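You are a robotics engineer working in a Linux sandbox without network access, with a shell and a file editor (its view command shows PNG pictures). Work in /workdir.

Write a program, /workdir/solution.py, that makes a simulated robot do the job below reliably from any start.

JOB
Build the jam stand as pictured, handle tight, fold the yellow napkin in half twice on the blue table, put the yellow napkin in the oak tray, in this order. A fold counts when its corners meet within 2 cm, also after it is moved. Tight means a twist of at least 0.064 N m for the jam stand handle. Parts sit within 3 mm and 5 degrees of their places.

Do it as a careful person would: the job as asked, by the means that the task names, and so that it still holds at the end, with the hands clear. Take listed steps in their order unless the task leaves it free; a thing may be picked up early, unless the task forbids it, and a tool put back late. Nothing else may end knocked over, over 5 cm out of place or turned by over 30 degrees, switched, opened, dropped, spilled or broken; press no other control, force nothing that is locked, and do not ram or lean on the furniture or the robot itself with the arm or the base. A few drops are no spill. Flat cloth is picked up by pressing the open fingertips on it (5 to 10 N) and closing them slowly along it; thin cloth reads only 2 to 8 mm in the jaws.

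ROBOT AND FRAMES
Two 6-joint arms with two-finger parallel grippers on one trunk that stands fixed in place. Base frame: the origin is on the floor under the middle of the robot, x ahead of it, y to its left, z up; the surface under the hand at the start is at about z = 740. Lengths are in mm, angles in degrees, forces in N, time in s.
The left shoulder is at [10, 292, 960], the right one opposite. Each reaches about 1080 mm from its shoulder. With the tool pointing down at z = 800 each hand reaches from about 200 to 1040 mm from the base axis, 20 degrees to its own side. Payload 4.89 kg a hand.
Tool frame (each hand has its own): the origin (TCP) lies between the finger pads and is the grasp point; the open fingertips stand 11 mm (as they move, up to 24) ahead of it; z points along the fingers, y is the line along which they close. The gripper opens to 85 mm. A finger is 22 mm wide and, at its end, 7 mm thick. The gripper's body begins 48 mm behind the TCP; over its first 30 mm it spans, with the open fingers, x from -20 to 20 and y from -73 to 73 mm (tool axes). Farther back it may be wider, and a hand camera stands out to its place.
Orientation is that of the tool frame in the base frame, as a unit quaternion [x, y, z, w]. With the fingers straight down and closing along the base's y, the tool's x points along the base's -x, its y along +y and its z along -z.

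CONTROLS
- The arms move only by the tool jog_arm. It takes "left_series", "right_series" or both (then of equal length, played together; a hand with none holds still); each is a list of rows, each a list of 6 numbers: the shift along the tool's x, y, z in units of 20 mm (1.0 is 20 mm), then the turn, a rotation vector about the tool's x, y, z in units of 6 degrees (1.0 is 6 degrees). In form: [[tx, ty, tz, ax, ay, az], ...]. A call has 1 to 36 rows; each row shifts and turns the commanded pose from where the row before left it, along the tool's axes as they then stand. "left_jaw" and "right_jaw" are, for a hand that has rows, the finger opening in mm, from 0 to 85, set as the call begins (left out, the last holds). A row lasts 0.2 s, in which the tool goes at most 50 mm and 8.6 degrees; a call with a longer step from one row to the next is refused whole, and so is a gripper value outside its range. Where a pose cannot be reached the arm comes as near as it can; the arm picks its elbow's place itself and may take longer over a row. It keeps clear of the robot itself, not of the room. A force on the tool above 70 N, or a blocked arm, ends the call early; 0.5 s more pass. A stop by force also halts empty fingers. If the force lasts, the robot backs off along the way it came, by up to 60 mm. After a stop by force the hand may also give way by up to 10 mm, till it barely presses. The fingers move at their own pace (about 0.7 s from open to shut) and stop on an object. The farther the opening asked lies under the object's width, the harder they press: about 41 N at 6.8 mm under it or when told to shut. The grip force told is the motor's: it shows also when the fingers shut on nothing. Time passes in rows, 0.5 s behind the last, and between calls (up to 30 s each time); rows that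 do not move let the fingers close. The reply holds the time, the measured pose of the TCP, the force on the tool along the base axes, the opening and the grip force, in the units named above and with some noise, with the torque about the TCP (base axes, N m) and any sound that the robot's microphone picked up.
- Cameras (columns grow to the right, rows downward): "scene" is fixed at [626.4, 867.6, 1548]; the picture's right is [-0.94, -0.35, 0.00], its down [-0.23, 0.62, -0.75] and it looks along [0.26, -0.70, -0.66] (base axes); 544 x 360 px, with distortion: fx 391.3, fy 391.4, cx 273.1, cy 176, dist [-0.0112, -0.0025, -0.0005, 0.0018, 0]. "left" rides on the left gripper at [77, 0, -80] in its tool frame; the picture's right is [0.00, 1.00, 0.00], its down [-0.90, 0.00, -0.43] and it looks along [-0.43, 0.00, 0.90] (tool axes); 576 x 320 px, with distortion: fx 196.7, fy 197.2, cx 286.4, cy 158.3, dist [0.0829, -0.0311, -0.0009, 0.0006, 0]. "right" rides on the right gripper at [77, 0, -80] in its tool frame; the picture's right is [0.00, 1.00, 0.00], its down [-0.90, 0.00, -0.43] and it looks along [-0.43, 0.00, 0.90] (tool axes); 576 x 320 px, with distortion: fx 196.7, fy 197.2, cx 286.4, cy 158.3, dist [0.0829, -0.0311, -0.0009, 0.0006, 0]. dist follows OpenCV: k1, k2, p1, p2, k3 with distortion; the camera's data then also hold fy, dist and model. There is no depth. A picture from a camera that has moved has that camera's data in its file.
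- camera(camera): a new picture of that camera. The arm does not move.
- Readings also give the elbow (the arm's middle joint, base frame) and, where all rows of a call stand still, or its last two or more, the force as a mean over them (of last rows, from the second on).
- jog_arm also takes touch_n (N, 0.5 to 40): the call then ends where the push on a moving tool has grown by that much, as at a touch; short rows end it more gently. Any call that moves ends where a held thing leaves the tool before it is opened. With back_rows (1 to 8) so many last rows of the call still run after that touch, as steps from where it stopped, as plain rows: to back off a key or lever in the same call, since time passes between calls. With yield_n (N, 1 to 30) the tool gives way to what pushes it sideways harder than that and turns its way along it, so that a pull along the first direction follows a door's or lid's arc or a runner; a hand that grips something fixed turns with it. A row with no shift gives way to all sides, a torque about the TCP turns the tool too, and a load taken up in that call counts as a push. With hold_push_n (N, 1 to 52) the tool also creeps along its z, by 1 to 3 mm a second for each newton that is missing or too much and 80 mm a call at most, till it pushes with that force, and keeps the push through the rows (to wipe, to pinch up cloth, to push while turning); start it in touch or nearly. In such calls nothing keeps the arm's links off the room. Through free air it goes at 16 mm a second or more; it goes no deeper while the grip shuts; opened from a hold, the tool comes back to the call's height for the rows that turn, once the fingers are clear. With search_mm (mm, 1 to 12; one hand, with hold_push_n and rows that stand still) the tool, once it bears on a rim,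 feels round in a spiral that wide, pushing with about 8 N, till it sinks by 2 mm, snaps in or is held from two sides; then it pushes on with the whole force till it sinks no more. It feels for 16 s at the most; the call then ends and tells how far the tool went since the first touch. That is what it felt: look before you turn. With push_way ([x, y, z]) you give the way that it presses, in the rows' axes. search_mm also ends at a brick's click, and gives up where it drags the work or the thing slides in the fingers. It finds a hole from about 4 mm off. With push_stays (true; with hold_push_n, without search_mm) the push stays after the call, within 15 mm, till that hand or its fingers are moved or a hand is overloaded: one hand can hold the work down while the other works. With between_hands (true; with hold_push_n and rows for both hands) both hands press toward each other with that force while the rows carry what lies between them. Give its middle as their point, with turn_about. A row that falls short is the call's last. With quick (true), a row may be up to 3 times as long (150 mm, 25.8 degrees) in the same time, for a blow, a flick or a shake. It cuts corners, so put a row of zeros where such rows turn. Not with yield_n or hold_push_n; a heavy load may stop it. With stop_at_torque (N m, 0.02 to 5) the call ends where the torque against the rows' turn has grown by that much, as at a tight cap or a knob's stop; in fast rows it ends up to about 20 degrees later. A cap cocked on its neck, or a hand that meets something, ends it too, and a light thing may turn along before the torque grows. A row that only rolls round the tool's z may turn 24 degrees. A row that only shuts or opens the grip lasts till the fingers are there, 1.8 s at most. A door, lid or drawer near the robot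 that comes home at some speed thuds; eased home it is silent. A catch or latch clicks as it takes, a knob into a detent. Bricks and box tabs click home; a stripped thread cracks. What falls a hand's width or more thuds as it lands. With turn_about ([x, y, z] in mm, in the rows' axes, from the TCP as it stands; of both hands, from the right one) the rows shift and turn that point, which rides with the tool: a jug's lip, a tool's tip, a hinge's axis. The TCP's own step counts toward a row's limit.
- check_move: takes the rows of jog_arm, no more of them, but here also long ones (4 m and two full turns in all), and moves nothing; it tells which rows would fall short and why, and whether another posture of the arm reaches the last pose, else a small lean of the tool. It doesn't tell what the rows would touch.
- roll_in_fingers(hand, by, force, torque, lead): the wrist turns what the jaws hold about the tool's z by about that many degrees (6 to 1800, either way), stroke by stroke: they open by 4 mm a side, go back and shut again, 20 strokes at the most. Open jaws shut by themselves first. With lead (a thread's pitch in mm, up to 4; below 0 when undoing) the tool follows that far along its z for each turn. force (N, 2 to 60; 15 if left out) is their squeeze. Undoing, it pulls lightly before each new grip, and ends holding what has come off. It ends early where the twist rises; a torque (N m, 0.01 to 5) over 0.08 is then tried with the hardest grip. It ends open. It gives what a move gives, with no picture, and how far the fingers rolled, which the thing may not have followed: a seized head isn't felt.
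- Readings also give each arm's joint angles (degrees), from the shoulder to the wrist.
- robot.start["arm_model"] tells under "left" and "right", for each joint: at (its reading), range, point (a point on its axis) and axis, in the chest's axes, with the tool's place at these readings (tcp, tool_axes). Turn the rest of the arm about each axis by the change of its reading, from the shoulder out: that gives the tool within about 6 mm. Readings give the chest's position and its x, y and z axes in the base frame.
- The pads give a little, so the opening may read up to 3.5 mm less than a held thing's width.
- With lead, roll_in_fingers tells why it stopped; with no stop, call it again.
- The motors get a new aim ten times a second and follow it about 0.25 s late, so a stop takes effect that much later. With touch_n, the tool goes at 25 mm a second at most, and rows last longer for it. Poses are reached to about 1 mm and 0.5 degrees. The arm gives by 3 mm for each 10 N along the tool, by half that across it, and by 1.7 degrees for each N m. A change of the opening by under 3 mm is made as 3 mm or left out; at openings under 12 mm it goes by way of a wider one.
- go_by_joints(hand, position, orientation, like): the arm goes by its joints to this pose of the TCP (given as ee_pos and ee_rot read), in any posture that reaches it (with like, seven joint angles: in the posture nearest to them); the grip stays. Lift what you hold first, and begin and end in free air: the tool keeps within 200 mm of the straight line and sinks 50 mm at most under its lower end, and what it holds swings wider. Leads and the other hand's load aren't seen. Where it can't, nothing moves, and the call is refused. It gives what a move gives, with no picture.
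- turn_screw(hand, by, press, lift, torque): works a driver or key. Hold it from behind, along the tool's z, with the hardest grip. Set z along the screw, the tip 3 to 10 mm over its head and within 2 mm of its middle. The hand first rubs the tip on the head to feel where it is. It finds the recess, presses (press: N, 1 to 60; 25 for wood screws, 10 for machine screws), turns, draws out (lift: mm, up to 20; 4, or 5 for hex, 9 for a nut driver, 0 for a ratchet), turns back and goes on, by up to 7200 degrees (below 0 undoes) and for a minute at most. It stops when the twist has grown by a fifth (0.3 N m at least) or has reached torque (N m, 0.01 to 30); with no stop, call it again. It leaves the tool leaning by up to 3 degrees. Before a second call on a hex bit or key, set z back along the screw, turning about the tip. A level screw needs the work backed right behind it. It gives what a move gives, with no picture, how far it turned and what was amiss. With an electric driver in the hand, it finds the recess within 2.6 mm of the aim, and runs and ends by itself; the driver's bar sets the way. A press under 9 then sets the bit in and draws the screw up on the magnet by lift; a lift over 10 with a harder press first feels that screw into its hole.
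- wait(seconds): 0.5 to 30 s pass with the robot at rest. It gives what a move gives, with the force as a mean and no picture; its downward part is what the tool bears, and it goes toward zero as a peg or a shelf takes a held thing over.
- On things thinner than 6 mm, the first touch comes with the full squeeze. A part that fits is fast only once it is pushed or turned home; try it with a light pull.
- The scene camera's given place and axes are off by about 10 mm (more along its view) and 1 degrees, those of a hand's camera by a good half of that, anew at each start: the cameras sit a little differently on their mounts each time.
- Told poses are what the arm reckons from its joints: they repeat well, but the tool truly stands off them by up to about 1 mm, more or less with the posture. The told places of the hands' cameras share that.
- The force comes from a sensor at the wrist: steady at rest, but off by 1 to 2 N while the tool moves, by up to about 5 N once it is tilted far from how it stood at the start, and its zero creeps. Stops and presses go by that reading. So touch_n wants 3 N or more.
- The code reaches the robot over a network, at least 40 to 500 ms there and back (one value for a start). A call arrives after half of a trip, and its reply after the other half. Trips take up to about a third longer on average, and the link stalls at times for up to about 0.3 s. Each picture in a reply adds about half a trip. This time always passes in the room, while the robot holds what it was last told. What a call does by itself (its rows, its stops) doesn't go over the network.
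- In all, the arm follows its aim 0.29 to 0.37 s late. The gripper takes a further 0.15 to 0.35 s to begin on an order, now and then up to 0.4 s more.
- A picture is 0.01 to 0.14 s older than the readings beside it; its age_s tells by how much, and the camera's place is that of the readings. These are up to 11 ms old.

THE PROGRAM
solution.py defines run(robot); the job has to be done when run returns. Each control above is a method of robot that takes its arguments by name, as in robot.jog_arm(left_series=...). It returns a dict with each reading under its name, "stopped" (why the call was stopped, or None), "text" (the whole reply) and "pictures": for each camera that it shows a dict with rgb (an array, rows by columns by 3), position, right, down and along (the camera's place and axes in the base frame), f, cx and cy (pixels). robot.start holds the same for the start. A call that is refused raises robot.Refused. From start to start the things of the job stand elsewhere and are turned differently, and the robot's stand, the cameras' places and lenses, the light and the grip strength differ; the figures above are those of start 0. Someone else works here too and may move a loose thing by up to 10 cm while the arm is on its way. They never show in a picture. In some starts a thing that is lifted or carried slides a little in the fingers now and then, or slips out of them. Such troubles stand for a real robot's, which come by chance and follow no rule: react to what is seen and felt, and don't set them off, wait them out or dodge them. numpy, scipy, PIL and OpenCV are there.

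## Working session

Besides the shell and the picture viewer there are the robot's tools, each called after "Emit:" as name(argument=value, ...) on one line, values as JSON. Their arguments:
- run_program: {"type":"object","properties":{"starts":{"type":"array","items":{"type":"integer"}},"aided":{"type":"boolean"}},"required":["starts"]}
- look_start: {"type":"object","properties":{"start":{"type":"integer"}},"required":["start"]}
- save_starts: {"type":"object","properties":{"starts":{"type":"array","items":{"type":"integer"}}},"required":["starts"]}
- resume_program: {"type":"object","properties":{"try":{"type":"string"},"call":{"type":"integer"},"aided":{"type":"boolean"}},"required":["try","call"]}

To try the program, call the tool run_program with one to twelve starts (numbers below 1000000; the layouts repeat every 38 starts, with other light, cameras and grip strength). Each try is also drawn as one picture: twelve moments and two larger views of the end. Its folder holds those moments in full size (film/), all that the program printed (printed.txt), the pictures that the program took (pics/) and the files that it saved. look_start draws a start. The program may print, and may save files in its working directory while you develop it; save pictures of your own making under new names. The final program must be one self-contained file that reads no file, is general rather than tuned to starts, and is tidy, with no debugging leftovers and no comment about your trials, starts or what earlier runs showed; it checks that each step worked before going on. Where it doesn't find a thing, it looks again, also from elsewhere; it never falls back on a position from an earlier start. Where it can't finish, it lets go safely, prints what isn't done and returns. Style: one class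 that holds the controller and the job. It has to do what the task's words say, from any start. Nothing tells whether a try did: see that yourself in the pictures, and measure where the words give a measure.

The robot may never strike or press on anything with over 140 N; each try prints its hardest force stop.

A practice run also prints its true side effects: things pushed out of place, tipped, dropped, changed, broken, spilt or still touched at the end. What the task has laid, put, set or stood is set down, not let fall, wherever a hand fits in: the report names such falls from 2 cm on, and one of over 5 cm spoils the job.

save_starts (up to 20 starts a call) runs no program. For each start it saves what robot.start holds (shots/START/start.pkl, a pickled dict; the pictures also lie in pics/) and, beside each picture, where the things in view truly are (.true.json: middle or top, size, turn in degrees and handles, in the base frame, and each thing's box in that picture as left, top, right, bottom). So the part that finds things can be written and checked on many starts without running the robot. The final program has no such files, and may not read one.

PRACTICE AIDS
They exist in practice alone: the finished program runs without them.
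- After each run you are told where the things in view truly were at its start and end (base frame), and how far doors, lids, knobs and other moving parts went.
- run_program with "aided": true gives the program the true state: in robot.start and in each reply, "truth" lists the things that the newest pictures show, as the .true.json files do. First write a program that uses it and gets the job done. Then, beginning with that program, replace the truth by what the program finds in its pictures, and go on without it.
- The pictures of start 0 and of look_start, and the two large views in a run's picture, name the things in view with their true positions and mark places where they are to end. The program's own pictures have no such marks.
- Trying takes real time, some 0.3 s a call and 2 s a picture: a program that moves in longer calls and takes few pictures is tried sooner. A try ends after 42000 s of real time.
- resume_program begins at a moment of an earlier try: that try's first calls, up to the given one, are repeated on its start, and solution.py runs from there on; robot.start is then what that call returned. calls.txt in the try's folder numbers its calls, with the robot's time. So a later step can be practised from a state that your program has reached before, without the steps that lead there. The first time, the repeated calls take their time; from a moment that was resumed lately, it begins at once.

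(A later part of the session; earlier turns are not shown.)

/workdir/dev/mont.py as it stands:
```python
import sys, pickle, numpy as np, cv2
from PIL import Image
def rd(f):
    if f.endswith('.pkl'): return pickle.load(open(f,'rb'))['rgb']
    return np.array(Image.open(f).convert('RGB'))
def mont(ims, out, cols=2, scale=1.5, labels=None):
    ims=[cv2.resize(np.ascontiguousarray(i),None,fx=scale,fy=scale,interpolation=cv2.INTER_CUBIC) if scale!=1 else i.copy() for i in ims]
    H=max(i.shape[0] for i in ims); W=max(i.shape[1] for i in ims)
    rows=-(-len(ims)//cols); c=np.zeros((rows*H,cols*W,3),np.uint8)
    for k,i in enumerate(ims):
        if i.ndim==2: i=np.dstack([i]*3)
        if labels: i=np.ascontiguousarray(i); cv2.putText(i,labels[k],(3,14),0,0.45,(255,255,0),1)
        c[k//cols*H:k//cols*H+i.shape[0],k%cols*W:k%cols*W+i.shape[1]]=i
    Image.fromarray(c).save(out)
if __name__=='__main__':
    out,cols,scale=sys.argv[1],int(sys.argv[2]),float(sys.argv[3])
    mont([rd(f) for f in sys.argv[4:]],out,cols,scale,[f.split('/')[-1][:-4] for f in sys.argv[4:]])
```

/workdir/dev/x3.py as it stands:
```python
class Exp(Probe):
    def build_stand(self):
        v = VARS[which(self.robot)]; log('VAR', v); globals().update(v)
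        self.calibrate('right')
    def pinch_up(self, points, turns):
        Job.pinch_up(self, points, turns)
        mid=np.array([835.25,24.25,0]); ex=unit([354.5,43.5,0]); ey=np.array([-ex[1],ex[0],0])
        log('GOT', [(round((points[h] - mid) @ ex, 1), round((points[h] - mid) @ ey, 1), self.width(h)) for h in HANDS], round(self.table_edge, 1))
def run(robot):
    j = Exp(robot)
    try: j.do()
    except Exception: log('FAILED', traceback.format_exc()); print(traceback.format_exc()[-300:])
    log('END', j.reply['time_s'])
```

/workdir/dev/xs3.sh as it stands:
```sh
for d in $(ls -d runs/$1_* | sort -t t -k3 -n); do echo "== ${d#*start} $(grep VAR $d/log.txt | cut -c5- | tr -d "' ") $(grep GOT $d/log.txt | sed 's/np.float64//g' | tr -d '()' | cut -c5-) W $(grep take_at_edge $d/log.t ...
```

Emit:
run_program(starts=[12,13,14,15,16,17,18,19,20,21,22,23], aided=true)

```text
start 12: the program ran to its end; ended at 164 s after 70 calls; force stops 0; side effects: none; picture: runs/023_start12/film.png
truly, at the start (base frame, mm): jam stand base middle [687.0, -274.0, 755.0], turned -83.0 degrees; marmalade pot middle [873.0, -192.0, 770.0], turned -100.0 degrees; jam pot lid middle [903.0, -271.0, 754.0], turned -91.0 degrees; raspberry jam pot middle [807.0, -308.0, 770.0], turned -94.0 degrees; jam pot lid middle [969.0, -360.0, 754.0], turned -81.0 degrees; jam spoon middle [740.0, -436.0, 804.0], turned -104.0 degrees; jam spoon middle [790.0, -449.0, 804.0], turned -104.0 degrees; jam stand handle middle [1005.0, -213.0, 751.0], turned -174.0 degrees; yellow napkin middle [835.0, 25.0, 741.0], its own corners [[637.0, 177.0, 741.0], [679.0, -172.0, 741.0], [1034.0, -129.0, 741.0], [991.0, 221.0, 741.0]], 99% lying open; blue table top [960.0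, 20.0, 740.0], turned -90.0 degrees; napkin tray top [804.0, 416.0, 745.0], turned -78.0 degrees; spoon block middle [765.0, -443.0, 751.0], turned -104.0 degrees
truly, at the end (base frame, mm): jam stand base middle [687.0, -274.0, 755.0], turned -83.0 degrees; marmalade pot middle [873.0, -192.0, 770.0], turned -100.0 degrees; jam pot lid middle [903.0, -271.0, 754.0], turned -91.0 degrees; raspberry jam pot middle [807.0, -308.0, 770.0], turned -94.0 degrees; jam pot lid middle [969.0, -360.0, 754.0], turned -81.0 degrees; jam spoon middle [740.0, -436.0, 804.0], turned -104.0 degrees; jam spoon middle [790.0, -449.0, 804.0], turned -104.0 degrees; jam stand handle middle [1005.0, -213.0, 751.0], turned -174.0 degrees; yellow napkin middle [797.0, 425.0, 747.0], its own corners [[867.0, 525.0, 746.0], [864.0, 521.0, 748.0], [860.0, 522.0, 749.0], [861.0, 531.0, 746.0]], 26% lying open; blue table top [960.0, 20.0, 740.0], turned -90.0 degrees; napkin tray top [804.0, 416.0, 745.0], turned -78.0 degrees; spoon block middle [765.0, -443.0, 751.0], turned -104.0 degrees; oak tray middle [804.0, 416.0, 757.0], turned -78.0 degrees
The jam stand is built, and the napkin lies folded in the tray.

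start 13: the program ran to its end; ended at 145 s after 68 calls; force stops 0; side effects: none; picture: runs/023_start13/film.png
truly, at the start (base frame, mm): jam stand base middle [686.0, -325.0, 755.0], turned -95.0 degrees; marmalade pot middle [821.0, -199.0, 770.0], turned -99.0 degrees; jam pot lid middle [911.0, -228.0, 754.0], turned -121.0 degrees; raspberry jam pot middle [796.0, -297.0, 770.0], turned -98.0 degrees; jam pot lid middle [928.0, -340.0, 754.0], turned -80.0 degrees; jam spoon middle [806.0, -471.0, 804.0], turned -80.0 degrees; jam spoon middle [857.0, -462.0, 804.0], turned -80.0 degrees; jam stand handle middle [1024.0, -253.0, 751.0], turned 174.0 degrees; yellow napkin middle [835.0, 25.0, 741.0], its own corners [[637.0, 177.0, 741.0], [679.0, -172.0, 741.0], [1034.0, -129.0, 741.0], [991.0, 221.0, 741.0]], 99% lying open; blue table top [960.0, 20.0, 740.0], turned -90.0 degrees; napkin tray top [826.0, 414.0, 745.0], turned -84.0 degrees; spoon block middle [832.0, -467.0, 751.0], turned -80.0 degrees
truly, at the end (base frame, mm): jam stand base middle [686.0, -325.0, 755.0], turned -95.0 degrees; marmalade pot middle [821.0, -199.0, 770.0], turned -99.0 degrees; jam pot lid middle [911.0, -228.0, 754.0], turned -121.0 degrees; raspberry jam pot middle [796.0, -297.0, 770.0], turned -98.0 degrees; jam pot lid middle [928.0, -340.0, 754.0], turned -80.0 degrees; jam spoon middle [806.0, -471.0, 804.0], turned -80.0 degrees; jam spoon middle [857.0, -462.0, 804.0], turned -80.0 degrees; jam stand handle middle [1024.0, -253.0, 751.0], turned 174.0 degrees; yellow napkin middle [812.0, 427.0, 748.0], its own corners [[898.0, 515.0, 746.0], [889.0, 515.0, 748.0], [888.0, 515.0, 749.0], [897.0, 516.0, 746.0]], 26% lying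 open; blue table top [960.0, 20.0, 740.0], turned -90.0 degrees; napkin tray top [826.0, 414.0, 745.0], turned -84.0 degrees; oak tray middle [826.0, 414.0, 757.0], turned -84.0 degrees; spoon block middle [832.0, -467.0, 751.0], turned -80.0 degrees
The jam stand is built, and the napkin lies folded in the tray.

start 14: the program ran to its end; ended at 160 s after 71 calls; force stops 0; side effects: none; picture: runs/023_start14/film.png
truly, at the start (base frame, mm): jam stand base middle [679.0, -344.0, 755.0], turned -82.0 degrees; marmalade pot middle [793.0, -217.0, 770.0], turned -98.0 degrees; jam pot lid middle [948.0, -251.0, 754.0], turned -58.0 degrees; raspberry jam pot middle [788.0, -316.0, 770.0], turned -92.0 degrees; jam pot lid middle [950.0, -341.0, 754.0], turned -105.0 degrees; jam spoon middle [873.0, -445.0, 804.0], turned -107.0 degrees; jam spoon middle [922.0, -460.0, 804.0], turned -107.0 degrees; jam stand handle middle [1070.0, -228.0, 751.0], turned -163.0 degrees; yellow napkin middle [835.0, 25.0, 741.0], its own corners [[637.0, 177.0, 741.0], [679.0, -172.0, 741.0], [1034.0, -129.0, 741.0], [991.0, 221.0, 741.0]], 99% lying open; blue table top [960.0, 20.0, 740.0], turned -90.0 degrees; napkin tray top [941.0, 431.0, 745.0], turned -82.0 degrees
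truly, at the end (base frame, mm): jam stand base middle [679.0, -344.0, 755.0], turned -82.0 degrees; marmalade pot middle [793.0, -217.0, 770.0], turned -98.0 degrees; jam pot lid middle [948.0, -251.0, 754.0], turned -58.0 degrees; raspberry jam pot middle [788.0, -316.0, 770.0], turned -92.0 degrees; jam pot lid middle [950.0, -341.0, 754.0], turned -105.0 degrees; jam spoon middle [873.0, -445.0, 804.0], turned -107.0 degrees; jam spoon middle [922.0, -460.0, 804.0], turned -107.0 degrees; jam stand handle middle [1070.0, -228.0, 751.0], turned -163.0 degrees; yellow napkin middle [937.0, 441.0, 748.0], its own corners [[1009.0, 540.0, 747.0], [1000.0, 539.0, 748.0], [1000.0, 538.0, 752.0], [1009.0, 541.0, 746.0]], 26% lying open; blue table top [960.0, 20.0, 740.0], turned -90.0 degrees; napkin tray top [941.0, 431.0, 745.0], turned -82.0 degrees; spoon block middle [897.0, -453.0, 751.0], turned -107.0 degrees
The jam stand is built, and the napkin lies folded in the tray.

start 15: the program ran to its end; ended at 148 s after 70 calls; force stops 0; side effects: none; picture: runs/023_start15/film.png
truly, at the start (base frame, mm): jam stand base middle [682.0, -312.0, 755.0], turned -96.0 degrees; marmalade pot middle [802.0, -239.0, 770.0], turned -105.0 degrees; jam pot lid middle [896.0, -269.0, 754.0], turned -99.0 degrees; raspberry jam pot middle [788.0, -327.0, 770.0], turned -90.0 degrees; jam pot lid middle [889.0, -356.0, 754.0], turned -68.0 degrees; jam spoon middle [740.0, -459.0, 804.0], turned -78.0 degrees; jam spoon middle [791.0, -448.0, 804.0], turned -78.0 degrees; jam stand handle middle [1001.0, -247.0, 751.0], turned -144.0 degrees; yellow napkin middle [835.0, 25.0, 741.0], its own corners [[637.0, 177.0, 741.0], [679.0, -172.0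, 741.0], [1034.0, -129.0, 741.0], [991.0, 221.0, 741.0]], 99% lying open; blue table top [960.0, 20.0, 740.0], turned -90.0 degrees; napkin tray top [900.0, 374.0, 745.0], turned -95.0 degrees; spoon block middle [766.0, -453.0, 751.0], turned -78.0 degrees
truly, at the end (base frame, mm): jam stand base middle [682.0, -312.0, 755.0], turned -96.0 degrees; marmalade pot middle [802.0, -239.0, 770.0], turned -105.0 degrees; jam pot lid middle [896.0, -269.0, 754.0], turned -99.0 degrees; raspberry jam pot middle [788.0, -327.0, 770.0], turned -90.0 degrees; jam pot lid middle [889.0, -356.0, 754.0], turned -68.0 degrees; jam spoon middle [740.0, -459.0, 804.0], turned -78.0 degrees; jam spoon middle [791.0, -448.0, 804.0], turned -78.0 degrees; jam stand handle middle [1001.0, -247.0, 751.0], turned -144.0 degrees; yellow napkin middle [892.0, 398.0, 748.0], its own corners [[989.0, 469.0, 747.0], [991.0, 453.0, 747.0], [990.0, 456.0, 748.0], [992.0, 468.0, 746.0]], 26% lying open; blue table top [960.0, 20.0, 740.0], turned -90.0 degrees; napkin tray top [900.0, 374.0, 745.0], turned -95.0 degrees; spoon block middle [766.0, -453.0, 751.0], turned -78.0 degrees; oak tray middle [900.0, 374.0, 757.0], turned -95.0 degrees
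The jam stand is built, and the napkin lies folded in the tray.

start 16: the program ran to its end; ended at 136 s after 70 calls; force stops 0; side effects: none; picture: runs/023_start16/film.png
truly, at the start (base frame, mm): jam stand base middle [683.0, -274.0, 755.0], turned -93.0 degrees; marmalade pot middle [786.0, -234.0, 770.0], turned -109.0 degrees; jam pot lid middle [916.0, -218.0, 754.0], turned -70.0 degrees; raspberry jam pot middle [796.0, -322.0, 770.0], turned -83.0 degrees; jam pot lid middle [918.0, -398.0, 754.0], turned -77.0 degrees; jam spoon middle [718.0, -450.0, 804.0], turned -75.0 degrees; jam spoon middle [769.0, -437.0, 804.0], turned -75.0 degrees; jam stand handle middle [1022.0, -272.0, 751.0], turned -165.0 degrees; yellow napkin middle [835.0, 25.0, 741.0], its own corners [[637.0, 177.0, 741.0], [679.0, -172.0, 741.0], [1034.0, -129.0, 741.0], [991.0, 221.0, 741.0]], 99% lying open; blue table top [960.0, 20.0, 740.0], turned -90.0 degrees; napkin tray top [818.0, 412.0, 745.0], turned -97.0 degrees; spoon block middle [743.0, -443.0, 751.0], turned -75.0 degrees; oak tray middle [818.0, 412.0, 757.0], turned -97.0 degrees
truly, at the end (base frame, mm): jam stand base middle [683.0, -274.0, 755.0], turned -93.0 degrees; marmalade pot middle [786.0, -234.0, 770.0], turned -109.0 degrees; jam pot lid middle [916.0, -218.0, 754.0], turned -70.0 degrees; raspberry jam pot middle [796.0, -322.0, 770.0], turned -83.0 degrees; jam pot lid middle [918.0, -398.0, 754.0], turned -77.0 degrees; jam spoon middle [718.0, -450.0, 804.0], turned -75.0 degrees; jam spoon middle [769.0, -437.0, 804.0], turned -75.0 degrees; jam stand handle middle [1022.0, -272.0, 751.0], turned -165.0 degrees; yellow napkin middle [811.0, 423.0,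 748.0], its own corners [[914.0, 491.0, 746.0], [906.0, 491.0, 748.0], [905.0, 493.0, 749.0], [913.0, 493.0, 746.0]], 26% lying open; blue table top [960.0, 20.0, 740.0], turned -90.0 degrees; napkin tray top [818.0, 412.0, 745.0], turned -97.0 degrees; spoon block middle [743.0, -443.0, 751.0], turned -75.0 degrees; oak tray middle [818.0, 412.0, 757.0], turned -97.0 degrees
The jam stand is built, and the napkin lies folded in the tray.

start 17: the program ran to its end; ended at 148 s after 70 calls; force stops 0; side effects: none; picture: runs/023_start17/film.png
truly, at the start (base frame, mm): jam stand base middle [681.0, -295.0, 755.0], turned -83.0 degrees; marmalade pot middle [801.0, -239.0, 770.0], turned -105.0 degrees; jam pot lid middle [886.0, -245.0, 754.0], turned -109.0 degrees; raspberry jam pot middle [789.0, -332.0, 770.0], turned -89.0 degrees; jam pot lid middle [891.0, -327.0, 754.0], turned -93.0 degrees; jam spoon middle [742.0, -435.0, 804.0], turned -99.0 degrees; jam spoon middle [794.0, -443.0, 804.0], turned -99.0 degrees; jam stand handle middle [1007.0, -294.0, 751.0], turned 160.0 degrees; yellow napkin middle [835.0, 25.0, 741.0], its own corners [[637.0, 177.0, 741.0], [679.0, -172.0, 741.0], [1034.0, -129.0, 741.0], [991.0, 221.0, 741.0]], 99% lying open; blue table top [960.0, 20.0, 740.0], turned -90.0 degrees; napkin tray top [917.0, 377.0, 745.0], turned -81.0 degrees; spoon block middle [768.0, -439.0, 751.0], turned -99.0 degrees
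truly, at the end (base frame, mm): jam stand base middle [681.0, -295.0, 755.0], turned -83.0 degrees; marmalade pot middle [801.0, -239.0, 770.0], turned -105.0 degrees; jam pot lid middle [886.0, -245.0, 754.0], turned -109.0 degrees; raspberry jam pot middle [789.0, -332.0, 770.0], turned -89.0 degrees; jam pot lid middle [891.0, -327.0, 754.0], turned -93.0 degrees; jam spoon middle [742.0, -435.0, 804.0], turned -99.0 degrees; jam spoon middle [794.0, -443.0, 804.0], turned -99.0 degrees; jam stand handle middle [1007.0, -294.0, 751.0], turned 160.0 degrees; yellow napkin middle [907.0, 392.0, 748.0], its own corners [[985.0, 484.0, 747.0], [976.0, 486.0, 749.0], [976.0, 484.0, 752.0], [983.0, 487.0, 747.0]], 26% lying open; blue table top [960.0, 20.0, 740.0], turned -90.0 degrees; napkin tray top [917.0, 377.0, 745.0], turned -81.0 degrees; spoon block middle [768.0, -439.0, 751.0], turned -99.0 degrees; oak tray middle [917.0, 377.0, 757.0], turned -81.0 degrees
The jam stand is built, and the napkin lies folded in the tray.

start 18: the program ran to its end; ended at 15 s after 10 calls; force stops 0; side effects: none; picture: runs/023_start18/film.png
truly, at the start (base frame, mm): jam stand base middle [676.0, -293.0, 755.0], turned -97.0 degrees; marmalade pot middle [790.0, -244.0, 770.0], turned -105.0 degrees; jam pot lid middle [883.0, -211.0, 754.0], turned -63.0 degrees; raspberry jam pot middle [783.0, -337.0, 770.0], turned -78.0 degrees; jam pot lid middle [874.0, -348.0, 754.0], turned -112.0 degrees; jam spoon middle [866.0, -447.0, 804.0], turned -115.0 degrees; jam spoon middle [914.0, -469.0, 804.0], turned -115.0 degrees; jam stand handle middle [1001.0, -264.0, 751.0], turned -170.0 degrees; yellow napkin middle [835.0, 25.0, 741.0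], its own corners [[637.0, 177.0, 741.0], [679.0, -172.0, 741.0], [1034.0, -129.0, 741.0], [991.0, 221.0, 741.0]], 99% lying open; blue table top [960.0, 20.0, 740.0], turned -90.0 degrees; napkin tray top [861.0, 430.0, 745.0], turned -93.0 degrees; spoon block middle [890.0, -458.0, 751.0], turned -115.0 degrees
truly, at the end (base frame, mm): jam stand base middle [676.0, -293.0, 755.0], turned -97.0 degrees; marmalade pot middle [790.0, -244.0, 770.0], turned -105.0 degrees; jam pot lid middle [883.0, -211.0, 754.0], turned -63.0 degrees; raspberry jam pot middle [783.0, -337.0, 770.0], turned -78.0 degrees; jam pot lid middle [874.0, -348.0, 754.0], turned -112.0 degrees; jam spoon middle [866.0, -447.0, 804.0], turned -115.0 degrees; jam spoon middle [914.0, -469.0, 804.0], turned -115.0 degrees; jam stand handle middle [1001.0, -264.0, 751.0], turned -170.0 degrees; yellow napkin middle [835.0, 25.0, 741.0], its own corners [[637.0, 177.0, 741.0], [679.0, -172.0, 741.0], [1034.0, -129.0, 741.0], [991.0, 221.0, 741.0]], 99% lying open; blue table top [960.0, 20.0, 740.0], turned -90.0 degrees; napkin tray top [861.0, 430.0, 745.0], turned -93.0 degrees; oak tray middle [861.0, 430.0, 757.0], turned -93.0 degrees; spoon block middle [890.0, -458.0, 751.0], turned -115.0 degrees
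Not done: building the jam stand, the first fold, the second fold, laying the napkin in the tray (the right camera could not be calibrated on the napkin).

start 19: the program ran to its end; ended at 154 s after 70 calls; force stops 0; side effects: none; picture: runs/023_start19/film.png
truly, at the start (base frame, mm): jam stand base middle [685.0, -310.0, 755.0], turned -93.0 degrees; marmalade pot middle [808.0, -201.0, 770.0], turned -82.0 degrees; jam pot lid middle [899.0, -193.0, 754.0], turned -97.0 degrees; raspberry jam pot middle [792.0, -282.0, 770.0], turned -101.0 degrees; jam pot lid middle [896.0, -359.0, 754.0], turned -92.0 degrees; jam spoon middle [768.0, -445.0, 804.0], turned -90.0 degrees; jam spoon middle [820.0, -445.0, 804.0], turned -90.0 degrees; jam stand handle middle [1000.0, -255.0, 751.0], turned -169.0 degrees; yellow napkin middle [835.0, 25.0, 741.0], its own corners [[637.0, 177.0, 741.0], [679.0, -172.0, 741.0], [1034.0, -129.0, 741.0], [991.0, 221.0, 741.0]], 99% lying open; blue table top [960.0, 20.0, 740.0], turned -90.0 degrees; napkin tray top [800.0, 400.0, 745.0], turned -114.0 degrees; spoon block middle [794.0, -445.0, 751.0], turned -90.0 degrees; oak tray middle [800.0, 400.0, 757.0], turned -114.0 degrees
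truly, at the end (base frame, mm): jam stand base middle [685.0, -310.0, 755.0], turned -93.0 degrees; marmalade pot middle [808.0, -201.0, 770.0], turned -82.0 degrees; jam pot lid middle [899.0, -193.0, 754.0], turned -97.0 degrees; raspberry jam pot middle [792.0, -282.0, 770.0], turned -101.0 degrees; jam pot lid middle [896.0, -359.0, 754.0], turned -92.0 degrees; jam spoon middle [768.0, -445.0, 804.0], turned -90.0 degrees; jam spoon middle [820.0, -445.0, 804.0], turned -90.0 degrees; jam stand handle middle [1000.0, -255.0, 751.0], turned -169.0 degrees; yellow napkin middle [799.0, 409.0, 747.0], its own corners [[917.0, 447.0, 746.0], [909.0, 451.0, 748.0], [909.0, 452.0, 748.0], [917.0, 449.0, 746.0]], 26% lying open; blue table top [960.0, 20.0, 740.0], turned -90.0 degrees; napkin tray top [800.0, 400.0, 745.0], turned -114.0 degrees; oak tray middle [800.0, 400.0, 757.0], turned -114.0 degrees; spoon block middle [794.0, -445.0, 751.0], turned -90.0 degrees
The jam stand is built, and the napkin lies folded in the tray.

start 20: the program ran to its end; ended at 138 s after 70 calls; force stops 0; side effects: none; picture: runs/023_start20/film.png
truly, at the start (base frame, mm): jam stand base middle [674.0, -304.0, 755.0], turned -84.0 degrees; marmalade pot middle [790.0, -214.0, 770.0], turned -81.0 degrees; jam pot lid middle [877.0, -287.0, 754.0], turned -96.0 degrees; raspberry jam pot middle [781.0, -313.0, 770.0], turned -88.0 degrees; jam pot lid middle [868.0, -368.0, 754.0], turned -96.0 degrees; jam spoon middle [824.0, -443.0, 804.0], turned -107.0 degrees; jam spoon middle [874.0, -459.0, 804.0], turned -107.0 degrees; jam stand handle middle [999.0, -288.0, 751.0], turned 161.0 degrees; yellow napkin middle [835.0, 25.0, 741.0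], its own corners [[637.0, 177.0, 741.0], [679.0, -172.0, 741.0], [1034.0, -129.0, 741.0], [991.0, 221.0, 741.0]], 99% lying open; blue table top [960.0, 20.0, 740.0], turned -90.0 degrees; napkin tray top [874.0, 410.0, 745.0], turned -108.0 degrees; spoon block middle [849.0, -451.0, 751.0], turned -107.0 degrees
truly, at the end (base frame, mm): jam stand base middle [674.0, -304.0, 755.0], turned -84.0 degrees; marmalade pot middle [790.0, -214.0, 770.0], turned -81.0 degrees; jam pot lid middle [877.0, -287.0, 754.0], turned -96.0 degrees; raspberry jam pot middle [781.0, -313.0, 770.0], turned -88.0 degrees; jam pot lid middle [868.0, -368.0, 754.0], turned -96.0 degrees; jam spoon middle [824.0, -443.0, 804.0], turned -107.0 degrees; jam spoon middle [874.0, -459.0, 804.0], turned -107.0 degrees; jam stand handle middle [999.0, -288.0, 751.0], turned 161.0 degrees; yellow napkin middle [687.0, 147.0, 745.0], its own corners [[588.0, 208.0, 741.0], [650.0, 267.0, 741.0], [612.0, 242.0, 741.0], [588.0, 206.0, 740.0]], 27% lying open; blue table top [960.0, 20.0, 740.0], turned -90.0 degrees; napkin tray top [874.0, 410.0, 745.0], turned -108.0 degrees; spoon block middle [849.0, -451.0, 751.0], turned -107.0 degrees; oak tray middle [874.0, 410.0, 757.0], turned -108.0 degrees
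Not done: laying the napkin in the tray (stopped in row 6 (left hand): the held thing left the tool; the commanded pose is now the measured one).

start 21: the program ran to its end; ended at 141 s after 70 calls; force stops 0; side effects: none; picture: runs/023_start21/film.png
truly, at the start (base frame, mm): jam stand base middle [687.0, -285.0, 755.0], turned -90.0 degrees; marmalade pot middle [795.0, -232.0, 770.0], turned -98.0 degrees; jam pot lid middle [877.0, -202.0, 754.0], turned -101.0 degrees; raspberry jam pot middle [801.0, -328.0, 770.0], turned -104.0 degrees; jam pot lid middle [891.0, -363.0, 754.0], turned -89.0 degrees; jam spoon middle [859.0, -445.0, 804.0], turned -94.0 degrees; jam spoon middle [911.0, -449.0, 804.0], turned -94.0 degrees; jam stand handle middle [999.0, -300.0, 751.0], turned -152.0 degrees; yellow napkin middle [835.0, 25.0, 741.0], its own corners [[637.0, 177.0, 741.0], [679.0, -172.0, 741.0], [1034.0, -129.0, 741.0], [991.0, 221.0, 741.0]], 99% lying open; blue table top [960.0, 20.0, 740.0], turned -90.0 degrees; napkin tray top [861.0, 433.0, 745.0], turned -93.0 degrees; oak tray middle [861.0, 433.0, 757.0], turned -93.0 degrees
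truly, at the end (base frame, mm): jam stand base middle [687.0, -285.0, 755.0], turned -90.0 degrees; marmalade pot middle [795.0, -232.0, 770.0], turned -98.0 degrees; jam pot lid middle [877.0, -202.0, 754.0], turned -101.0 degrees; raspberry jam pot middle [801.0, -328.0, 770.0], turned -104.0 degrees; jam pot lid middle [891.0, -363.0, 754.0], turned -89.0 degrees; jam spoon middle [859.0, -445.0, 804.0], turned -94.0 degrees; jam spoon middle [911.0, -449.0, 804.0], turned -94.0 degrees; jam stand handle middle [999.0, -300.0, 751.0], turned -152.0 degrees; yellow napkin middle [852.0, 455.0, 747.0], its own corners [[954.0, 524.0, 747.0], [949.0, 511.0, 748.0], [948.0, 514.0, 748.0], [954.0, 524.0, 746.0]], 26% lying open; blue table top [960.0, 20.0, 740.0], turned -90.0 degrees; napkin tray top [861.0, 433.0, 745.0], turned -93.0 degrees; oak tray middle [861.0, 433.0, 757.0], turned -93.0 degrees; spoon block middle [885.0, -447.0, 751.0], turned -94.0 degrees
The jam stand is built, and the napkin lies folded in the tray.

start 22: the program ran to its end; ended at 146 s after 68 calls; force stops 0; side effects: none; picture: runs/023_start22/film.png
truly, at the start (base frame, mm): jam stand base middle [673.0, -327.0, 755.0], turned -88.0 degrees; marmalade pot middle [841.0, -190.0, 770.0], turned -82.0 degrees; jam pot lid middle [922.0, -282.0, 754.0], turned -94.0 degrees; raspberry jam pot middle [784.0, -272.0, 770.0], turned -84.0 degrees; jam pot lid middle [929.0, -372.0, 754.0], turned -78.0 degrees; jam spoon middle [861.0, -450.0, 804.0], turned -113.0 degrees; jam spoon middle [909.0, -471.0, 804.0], turned -113.0 degrees; jam stand handle middle [1013.0, -258.0, 751.0], turned -157.0 degrees; yellow napkin middle [835.0, 25.0, 741.0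], its own corners [[637.0, 177.0, 741.0], [679.0, -172.0, 741.0], [1034.0, -129.0, 741.0], [991.0, 221.0, 741.0]], 99% lying open; blue table top [960.0, 20.0, 740.0], turned -90.0 degrees; napkin tray top [877.0, 423.0, 745.0], turned -83.0 degrees; spoon block middle [885.0, -461.0, 751.0], turned -113.0 degrees
truly, at the end (base frame, mm): jam stand base middle [673.0, -327.0, 755.0], turned -88.0 degrees; marmalade pot middle [841.0, -190.0, 770.0], turned -82.0 degrees; jam pot lid middle [922.0, -282.0, 754.0], turned -94.0 degrees; raspberry jam pot middle [784.0, -272.0, 770.0], turned -84.0 degrees; jam pot lid middle [929.0, -372.0, 754.0], turned -78.0 degrees; jam spoon middle [861.0, -450.0, 804.0], turned -113.0 degrees; jam spoon middle [909.0, -471.0, 804.0], turned -113.0 degrees; jam stand handle middle [1013.0, -258.0, 751.0], turned -157.0 degrees; yellow napkin middle [870.0, 435.0, 747.0], its own corners [[953.0, 523.0, 746.0], [950.0, 521.0, 747.0], [948.0, 522.0, 750.0], [951.0, 528.0, 746.0]], 26% lying open; blue table top [960.0, 20.0, 740.0], turned -90.0 degrees; napkin tray top [877.0, 423.0, 745.0], turned -83.0 degrees; oak tray middle [877.0, 423.0, 757.0], turned -83.0 degrees; spoon block middle [885.0, -461.0, 751.0], turned -113.0 degrees
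The jam stand is built, and the napkin lies folded in the tray.

start 23: the program ran to its end; ended at 146 s after 68 calls; force stops 0; side effects: none; picture: runs/023_start23/film.png
truly, at the start (base frame, mm): jam stand base middle [685.0, -300.0, 755.0], turned -86.0 degrees; marmalade pot middle [787.0, -220.0, 770.0], turned -102.0 degrees; jam pot lid middle [933.0, -283.0, 754.0], turned -102.0 degrees; raspberry jam pot middle [799.0, -309.0, 770.0], turned -100.0 degrees; jam pot lid middle [878.0, -363.0, 754.0], turned -97.0 degrees; jam spoon middle [901.0, -460.0, 804.0], turned -67.0 degrees; jam spoon middle [949.0, -439.0, 804.0], turned -67.0 degrees; jam stand handle middle [1011.0, -234.0, 751.0], turned -173.0 degrees; yellow napkin middle [835.0, 25.0, 741.0], its own corners [[637.0, 177.0, 741.0], [679.0, -172.0, 741.0], [1034.0, -129.0, 741.0], [991.0, 221.0, 741.0]], 99% lying open; blue table top [960.0, 20.0, 740.0], turned -90.0 degrees; napkin tray top [867.0, 418.0, 745.0], turned -91.0 degrees; oak tray middle [867.0, 418.0, 757.0], turned -91.0 degrees
truly, at the end (base frame, mm): jam stand base middle [685.0, -300.0, 755.0], turned -86.0 degrees; marmalade pot middle [787.0, -220.0, 770.0], turned -102.0 degrees; jam pot lid middle [933.0, -283.0, 754.0], turned -102.0 degrees; raspberry jam pot middle [799.0, -309.0, 770.0], turned -100.0 degrees; jam pot lid middle [878.0, -363.0, 754.0], turned -97.0 degrees; jam spoon middle [901.0, -460.0, 804.0], turned -67.0 degrees; jam spoon middle [949.0, -439.0, 804.0], turned -67.0 degrees; jam stand handle middle [1011.0, -234.0, 751.0], turned -173.0 degrees; yellow napkin middle [858.0, 431.0, 748.0], its own corners [[951.0, 510.0, 746.0], [946.0, 507.0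, 747.0], [944.0, 508.0, 750.0], [948.0, 515.0, 746.0]], 26% lying open; blue table top [960.0, 20.0, 740.0], turned -90.0 degrees; napkin tray top [867.0, 418.0, 745.0], turned -91.0 degrees; oak tray middle [867.0, 418.0, 757.0], turned -91.0 degrees
The jam stand is built, and the napkin lies folded in the tray.
```

```bash
cd /workdir; bash dev/xs3.sh 023
```

```text
== 12 {PINCH_INSET:7} [1.4, 163.7, 1.9, 0.3, -166.4, 1.9] 602.0 W 1.9 1.9 2.9 2.9  
361 AD 2 BC 4 [[587, 203, 738], [586, -155, 740], [587, -158, 737], [586, 201, 737]] 763.0
5 AD 3 BC 2 [[581, 200, 738], [583, 196, 739], [581, 196, 740], [581, 197, 737]] 765.0
5 AD 4 BC 4 [[570, 264, 825], [569, 260, 824], [567, 261, 827], [567, 262, 826]] 827.0
11 AD 8 BC 4 [[867, 525, 746], [864, 521, 748], [860, 522, 749], [861, 531, 746]] 758.0
== 13 {PINCH_INSET:10} [2.4, 160.9, 2.0, 0.8, -163.5, 2.0] 602.5 W 2.0 2.0 2.8 2.8  
360 AD 1 BC 7 [[586, 205, 738], [585, -153, 740], [586, -155, 733], [586, 204, 737]] 762.0
13 AD 2 BC 2 [[585, 209, 738], [580, 197, 738], [579, 199, 739], [584, 207, 737]] 757.0
13 AD 2 BC 1 [[574, 272, 821], [565, 264, 826], [565, 265, 827], [572, 272, 822]] 827.0
10 AD 1 BC 1 [[898, 515, 746], [889, 515, 748], [888, 515, 749], [897, 516, 746]] 760.0
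== 14 {PINCH_INSET:13} [0.2, 156.9, 2.0, -0.6, -160.8, 2.0] 601.0 W 2.0 2.0 2.7 2.7  
361 AD 2 BC 4 [[586, 205, 738], [586, -153, 740], [587, -156, 737], [586, 203, 737]] 763.0
8 AD 3 BC 2 [[585, 205, 738], [581, 198, 738], [580, 199, 739], [584, 202, 737]] 762.0
9 AD 2 BC 2 [[573, 269, 821], [567, 264, 824], [567, 265, 826], [571, 268, 821]] 826.0
11 AD 1 BC 4 [[1009, 540, 747], [1000, 539, 748], [1000, 538, 752], [1009, 541, 746]] 760.0
== 15 {PINCH_INSET:7} [-0.3, 164.3, 1.9, 0.8, -166.6, 1.6] 600.5 W 1.9 1.9 3.2 3.2  
362 AD 3 BC 5 [[585, 203, 738], [587, -155, 741], [588, -159, 739], [585, 200, 737]] 762.0
11 AD 3 BC 9 [[582, 201, 738], [590, 204, 742], [582, 201, 742], [582, 198, 737]] 758.0
11 AD 4 BC 10 [[568, 266, 822], [574, 265, 817], [567, 265, 824], [565, 264, 823]] 824.0
16 AD 3 BC 3 [[989, 469, 747], [991, 453, 747], [990, 456, 748], [992, 468, 746]] 763.0
== 16 {PINCH_INSET:10} [1.9, 160.7, 2.0, 0.6, -163.4, 2.0] 603.0 W 2.0 2.0 2.7 2.7  
359 AD 1 BC 6 [[586, 203, 739], [588, -155, 741], [587, -156, 735], [586, 202, 738]] 762.0
8 AD 2 BC 4 [[583, 206, 738], [584, 198, 739], [580, 199, 740], [583, 204, 737]] 756.0
8 AD 1 BC 5 [[574, 270, 822], [571, 263, 822], [569, 265, 826], [573, 269, 822]] 826.0
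10 AD 2 BC 2 [[914, 491, 746], [906, 491, 748], [905, 493, 749], [913, 493, 746]] 761.0
== 17 {PINCH_INSET:13} [-0.2, 159.5, 2.1, 1.3, -160.5, 2.1] 600.5 W 2.1 2.1 2.7 2.7  
361 AD 3 BC 8 [[585, 206, 737], [583, -153, 740], [585, -155, 732], [586, 203, 736]] 761.0
13 AD 3 BC 1 [[585, 211, 737], [578, 200, 735], [578, 201, 736], [585, 208, 736]] 758.0
13 AD 2 BC 1 [[571, 274, 822], [562, 267, 828], [562, 268, 828], [569, 273, 822]] 828.0
10 AD 4 BC 4 [[985, 484, 747], [976, 486, 749], [976, 484, 752], [983, 487, 747]] 764.0
== 18 {PINCH_INSET:7}  W  HITCH Hitch('the right camera could not be calibrated on the napkin')
== 19 {PINCH_INSET:10} [0.3, 162.1, 1.9, -0.5, -164.7, 1.9] 600.5 W 1.9 1.9 2.9 2.9  
360 AD 2 BC 8 [[585, 204, 738], [585, -154, 740], [587, -156, 733], [585, 202, 737]] 764.0
10 AD 2 BC 2 [[584, 207, 737], [580, 198, 737], [579, 199, 738], [583, 205, 736]] 758.0
11 AD 2 BC 2 [[572, 271, 823], [565, 264, 826], [564, 265, 828], [570, 270, 823]] 828.0
10 AD 2 BC 1 [[917, 447, 746], [909, 451, 748], [909, 452, 748], [917, 449, 746]] 761.0
== 20 {PINCH_INSET:13} [2.2, 159.7, 2.1, 0.1, -159.0, 2.1] 603.0 W 2.3 2.3 0.0 0.0 29.9 0.0 0.0 29.9  HITCH Hitch('stopped in row 6 (left hand): the held thing left the tool; the commanded pose is now the measured one')
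360 AD 2 BC 8 [[588, 205, 740], [586, -153, 741], [587, -155, 733], [587, 203, 739]] 761.0
87 AD 2 BC 45 [[588, 208, 741], [650, 267, 741], [612, 242, 741], [588, 206, 740]] 777.0
== 21 {PINCH_INSET:7} [0.5, 165.0, 1.9, -0.2, -164.6, 1.9] 600.5 W 1.9 1.9 3.2 3.2  
361 AD 3 BC 8 [[586, 205, 738], [583, -153, 739], [586, -156, 732], [585, 202, 737]] 761.0
11 AD 3 BC 11 [[581, 201, 739], [591, 200, 742], [580, 197, 742], [581, 198, 738]] 762.0
13 AD 4 BC 13 [[568, 266, 824], [573, 262, 818], [564, 263, 827], [565, 264, 824]] 827.0
14 AD 1 BC 3 [[954, 524, 747], [949, 511, 748], [948, 514, 748], [954, 524, 746]] 758.0
== 22 {PINCH_INSET:10} [0.9, 162.3, 2.0, 1.2, -161.5, 2.0] 601.5 W 2.0 2.0 2.7 2.7  
360 AD 2 BC 8 [[585, 204, 738], [586, -154, 741], [587, -156, 733], [584, 202, 737]] 762.0
5 AD 2 BC 3 [[582, 204, 737], [582, 200, 738], [579, 200, 738], [582, 202, 736]] 755.0
6 AD 2 BC 4 [[571, 268, 823], [569, 265, 824], [567, 266, 827], [569, 268, 824]] 827.0
8 AD 5 BC 4 [[953, 523, 746], [950, 521, 747], [948, 522, 750], [951, 528, 746]] 759.0
== 23 {PINCH_INSET:13} [0.7, 158.2, 1.5, -0.7, -159.7, 1.9] 601.0 W 1.9 1.9 3.0 3.0  
361 AD 3 BC 9 [[585, 205, 738], [586, -153, 741], [587, -156, 733], [585, 202, 737]] 763.0
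7 AD 3 BC 2 [[582, 204, 737], [581, 197, 739], [579, 198, 739], [582, 201, 736]] 760.0
8 AD 2 BC 4 [[569, 268, 824], [566, 262, 825], [564, 264, 828], [567, 267, 824]] 828.0
9 AD 6 BC 4 [[951, 510, 746], [946, 507, 747], [944, 508, 750], [948, 515, 746]] 765.0
```

```bash
cd /workdir; cat runs/023_start18/log.txt | cut -c1-150; sed -n '/look_at_napkin<fold_once/,$p' runs/023_start20/log.txt | cut -c1-190 | head -40; python dev/mont.py view/a.png 3 1.1 runs/023_start18/p* runs/023_start20/p*look_at_nap*
```

```text
VAR {'PINCH_INSET': 7}
1 L 2.7 calibrate [580.1, 329.6, 1039.6] F [0.1, -0.3, -0.1] w 85.2 0.0  
1 R 2.7 calibrate [740.1, -60.1, 1000.1] F [-0.2, 0.2, 0.3] w 85.2 0.0  
2 LOOK right calibrate
   CLOTH None
3 R 4.9 calibrate [739.5, -209.7, 1000.2] F [0.0, 0.4, 0.3] w 85.2 0.0  
4 LOOK right calibrate
   CLOTH None
5 R 7.0 calibrate [739.3, -359.9, 1000.6] F [-0.1, 0.7, 0.3] w 85.2 0.1  
6 LOOK right calibrate
   CLOTH None
7 R 9.1 calibrate [739.8, -510.6, 1000.2] F [0.2, 0.3, 0.2] w 85.2 0.1  
HITCH Hitch('the right camera could not be calibrated on the napkin')
8 R 10.5 withdraw<recover [739.8, -510.3, 1000.4] F [0.1, 0.24, 0.32] w 85.2 0.0  
9 R 12.2 withdraw<recover [739.7, -510.2, 1050.0] F [-0.08, 0.49, 0.38] w 85.2 0.2  
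10 R 14.6 withdraw<recover [580.9, -330.0, 1040.0] F [0.1, -0.1, 0.3] w 85.2 0.0  
END 14.6
39 L 72.4 look_at_napkin<fold_once [748.0, 84.7, 949.9] F [0.1, 1.0, -0.5] w 85.3 0.1  
40 LOOK left look_at_napkin<fold_once
   NAP spread 360 AD 2 BC 8 [[588, 205, 740], [586, -153, 741], [587, -155, 733], [587, 203, 739]] 761.0
   CLOTH (array([683. ,  25.5, 742. ]), 0.0, array([160.6, 350. ]), np.True_)
41 L 76.7 fold_again [560.0, 58.9, 829.4] F [1.3, -3.0, 0.7] w 62.4 0.1  
42 L 80.0 take_at_edge<fold_again [593.9, -137.4, 759.2] F [-4.9, -3.8, -6.6] w 63.7 4.7  
43 L 81.9 take_at_edge<fold_again [577.1, -136.8, 750.2] F [-5.4, -2.5, -5.7] w 2.3 43.0  
44 L 82.8 take_at_edge<fold_again [577.1, -136.8, 750.2] F [-5.73, -2.36, -5.3] w 2.3 42.7  
45 L 90.3 fold_again [583.3, 187.4, 763.8] F [18.2, -1.5, 0.4] w 2.1 42.6  
45 R 90.3 fold_again [730.3, 179.5, 774.7] F [-16.2, -2.6, 1.0] w 2.1 39.9  
46 L 92.7 fold_again [586.6, 188.3, 764.3] F [3.12, -3.45, 0.4] w 14.0 0.1  
47 L 95.2 fold_again [527.4, 186.8, 823.5] F [1.7, -4.2, -0.4] w 14.0 0.2  
48 R 96.9 fold_again [736.0, 178.2, 774.0] F [-0.12, 0.3, -0.27] w 22.1 0.1  
49 R 99.8 fold_again [696.3, 118.5, 874.4] F [0.0, 0.9, -0.8] w 22.1 0.1  
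50 R 103.1 look_at_napkin<fold_again [733.3, 92.6, 954.1] F [-0.3, 0.4, 0.5] w 85.3 0.0  
51 LOOK right look_at_napkin<fold_again
   NAP spread 87 AD 2 BC 45 [[588, 208, 741], [650, 267, 741], [612, 242, 741], [588, 206, 740]] 777.0
   CLOTH (array([692.2, 157.8, 742. ]), -0.9, array([177.5, 197.7]), np.True_)
52 R 105.6 find_tray<lay_in_tray [815.9, 83.3, 1092.3] F [1.1, 1.0, -2.7] w 85.3 0.1  
53 LOOK right find_tray<lay_in_tray
   NAP spread 87 AD 2 BC 45 [[588, 208, 741], [650, 267, 741], [612, 242, 741], [588, 206, 740]] 777.0
   TRAY [874.3 411.8 740.  -18.8] off [0.3 1.8] yaw -0.8 z None tilt None
54 L 107.2 lay_in_tray [530.8, 224.9, 820.2] F [1.5, -4.0, 0.2] w 49.9 0.1  
55 L 109.3 take_at_edge<lay_in_tray [594.1, 225.1, 759.5] F [-2.9, -3.4, -4.6] w 62.9 3.7  
56 L 111.2 take_at_edge<lay_in_tray [578.4, 224.7, 752.4] F [1.5, -3.2, -0.2] w 0.0 34.4  
57 L 112.1 take_at_edge<lay_in_tray [578.5, 224.7, 752.5] F [1.71, -3.41, -0.04] w 0.0 34.5  
58 L 114.0 take_at_edge<lay_in_tray [578.5, 224.7, 752.5] F [1.77, -3.56, -0.06] w 29.9 0.0  
59 L 116.3 take_at_edge<lay_in_tray [594.7, 225.1, 756.8] F [-8.9, -2.8, -10.1] w 64.0 8.2  
60 L 118.2 take_at_edge<lay_in_tray [581.2, 225.0, 754.3] F [2.0, -3.7, -0.4] w 0.0 32.6  
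61 L 119.1 take_at_edge<lay_in_tray [581.1, 225.1, 754.2] F [1.7, -3.73, -0.2] w 0.0 33.5  
62 L 121.0 take_at_edge<lay_in_tray [581.1, 225.1, 754.2] F [1.2, -3.74, 0.41] w 29.9 0.0  
63 L 123.3 take_at_edge<lay_in_tray [595.3, 224.4, 756.2] F [-12.3, -3.6, -13.9] w 64.5 10.8  
64 L 125.2 take_at_edge<lay_in_tray [584.6, 224.9, 754.8] F [1.0, -3.3, -0.3] w 0.0 34.0 stopped in row 6 (left hand): the held thing left the tool; the commanded pose is now the measured on
HITCH Hitch('stopped in row 6 (left hand): the held thing left the tool; the commanded pose is now the measured one')
65 L 126.9 withdraw<recover [584.6, 224.9, 755.2] F [2.55, -3.38, 1.84] w 14.3 0.0  
66 L 130.0 withdraw<recover [547.1, 225.4, 999.9] F [1.9, -4.0, -0.6] w 14.0 0.1  
67 L 133.4 withdraw<recover [579.5, 330.5, 1040.2] F [0.3, 0.2, 0.0] w 14.0 0.1  
68 R 134.7 withdraw<recover [815.2, 83.6, 1092.2] F [1.39, 0.83, -2.43] w 85.3 0.1  
69 R 136.2 withdraw<recover [813.0, 57.2, 1131.6] F [1.24, 0.67, -2.54] w 85.3 0.0  
70 R 138.3 withdraw<recover [579.4, -330.1, 1040.3] F [-0.1, 0.9, 0.1] w 85.3 0.1  Traceback (most recent call last):
  File "/workdir/dev/mont.py", line 17, in <module>
    mont([rd(f) for f in sys.argv[4:]],out,cols,scale,[f.split('/')[-1][:-4] for f in sys.argv[4:]])
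          ~~^^^
  File "/workdir/dev/mont.py", line 5, in rd
    return np.array(Image.open(f).convert('RGB'))
                    ~~~~~~~~~~^^^
    fp = builtins.open(filename, "rb")
IsADirectoryError: [Errno 21] Is a directory: 'runs/023_start18/pics'
```

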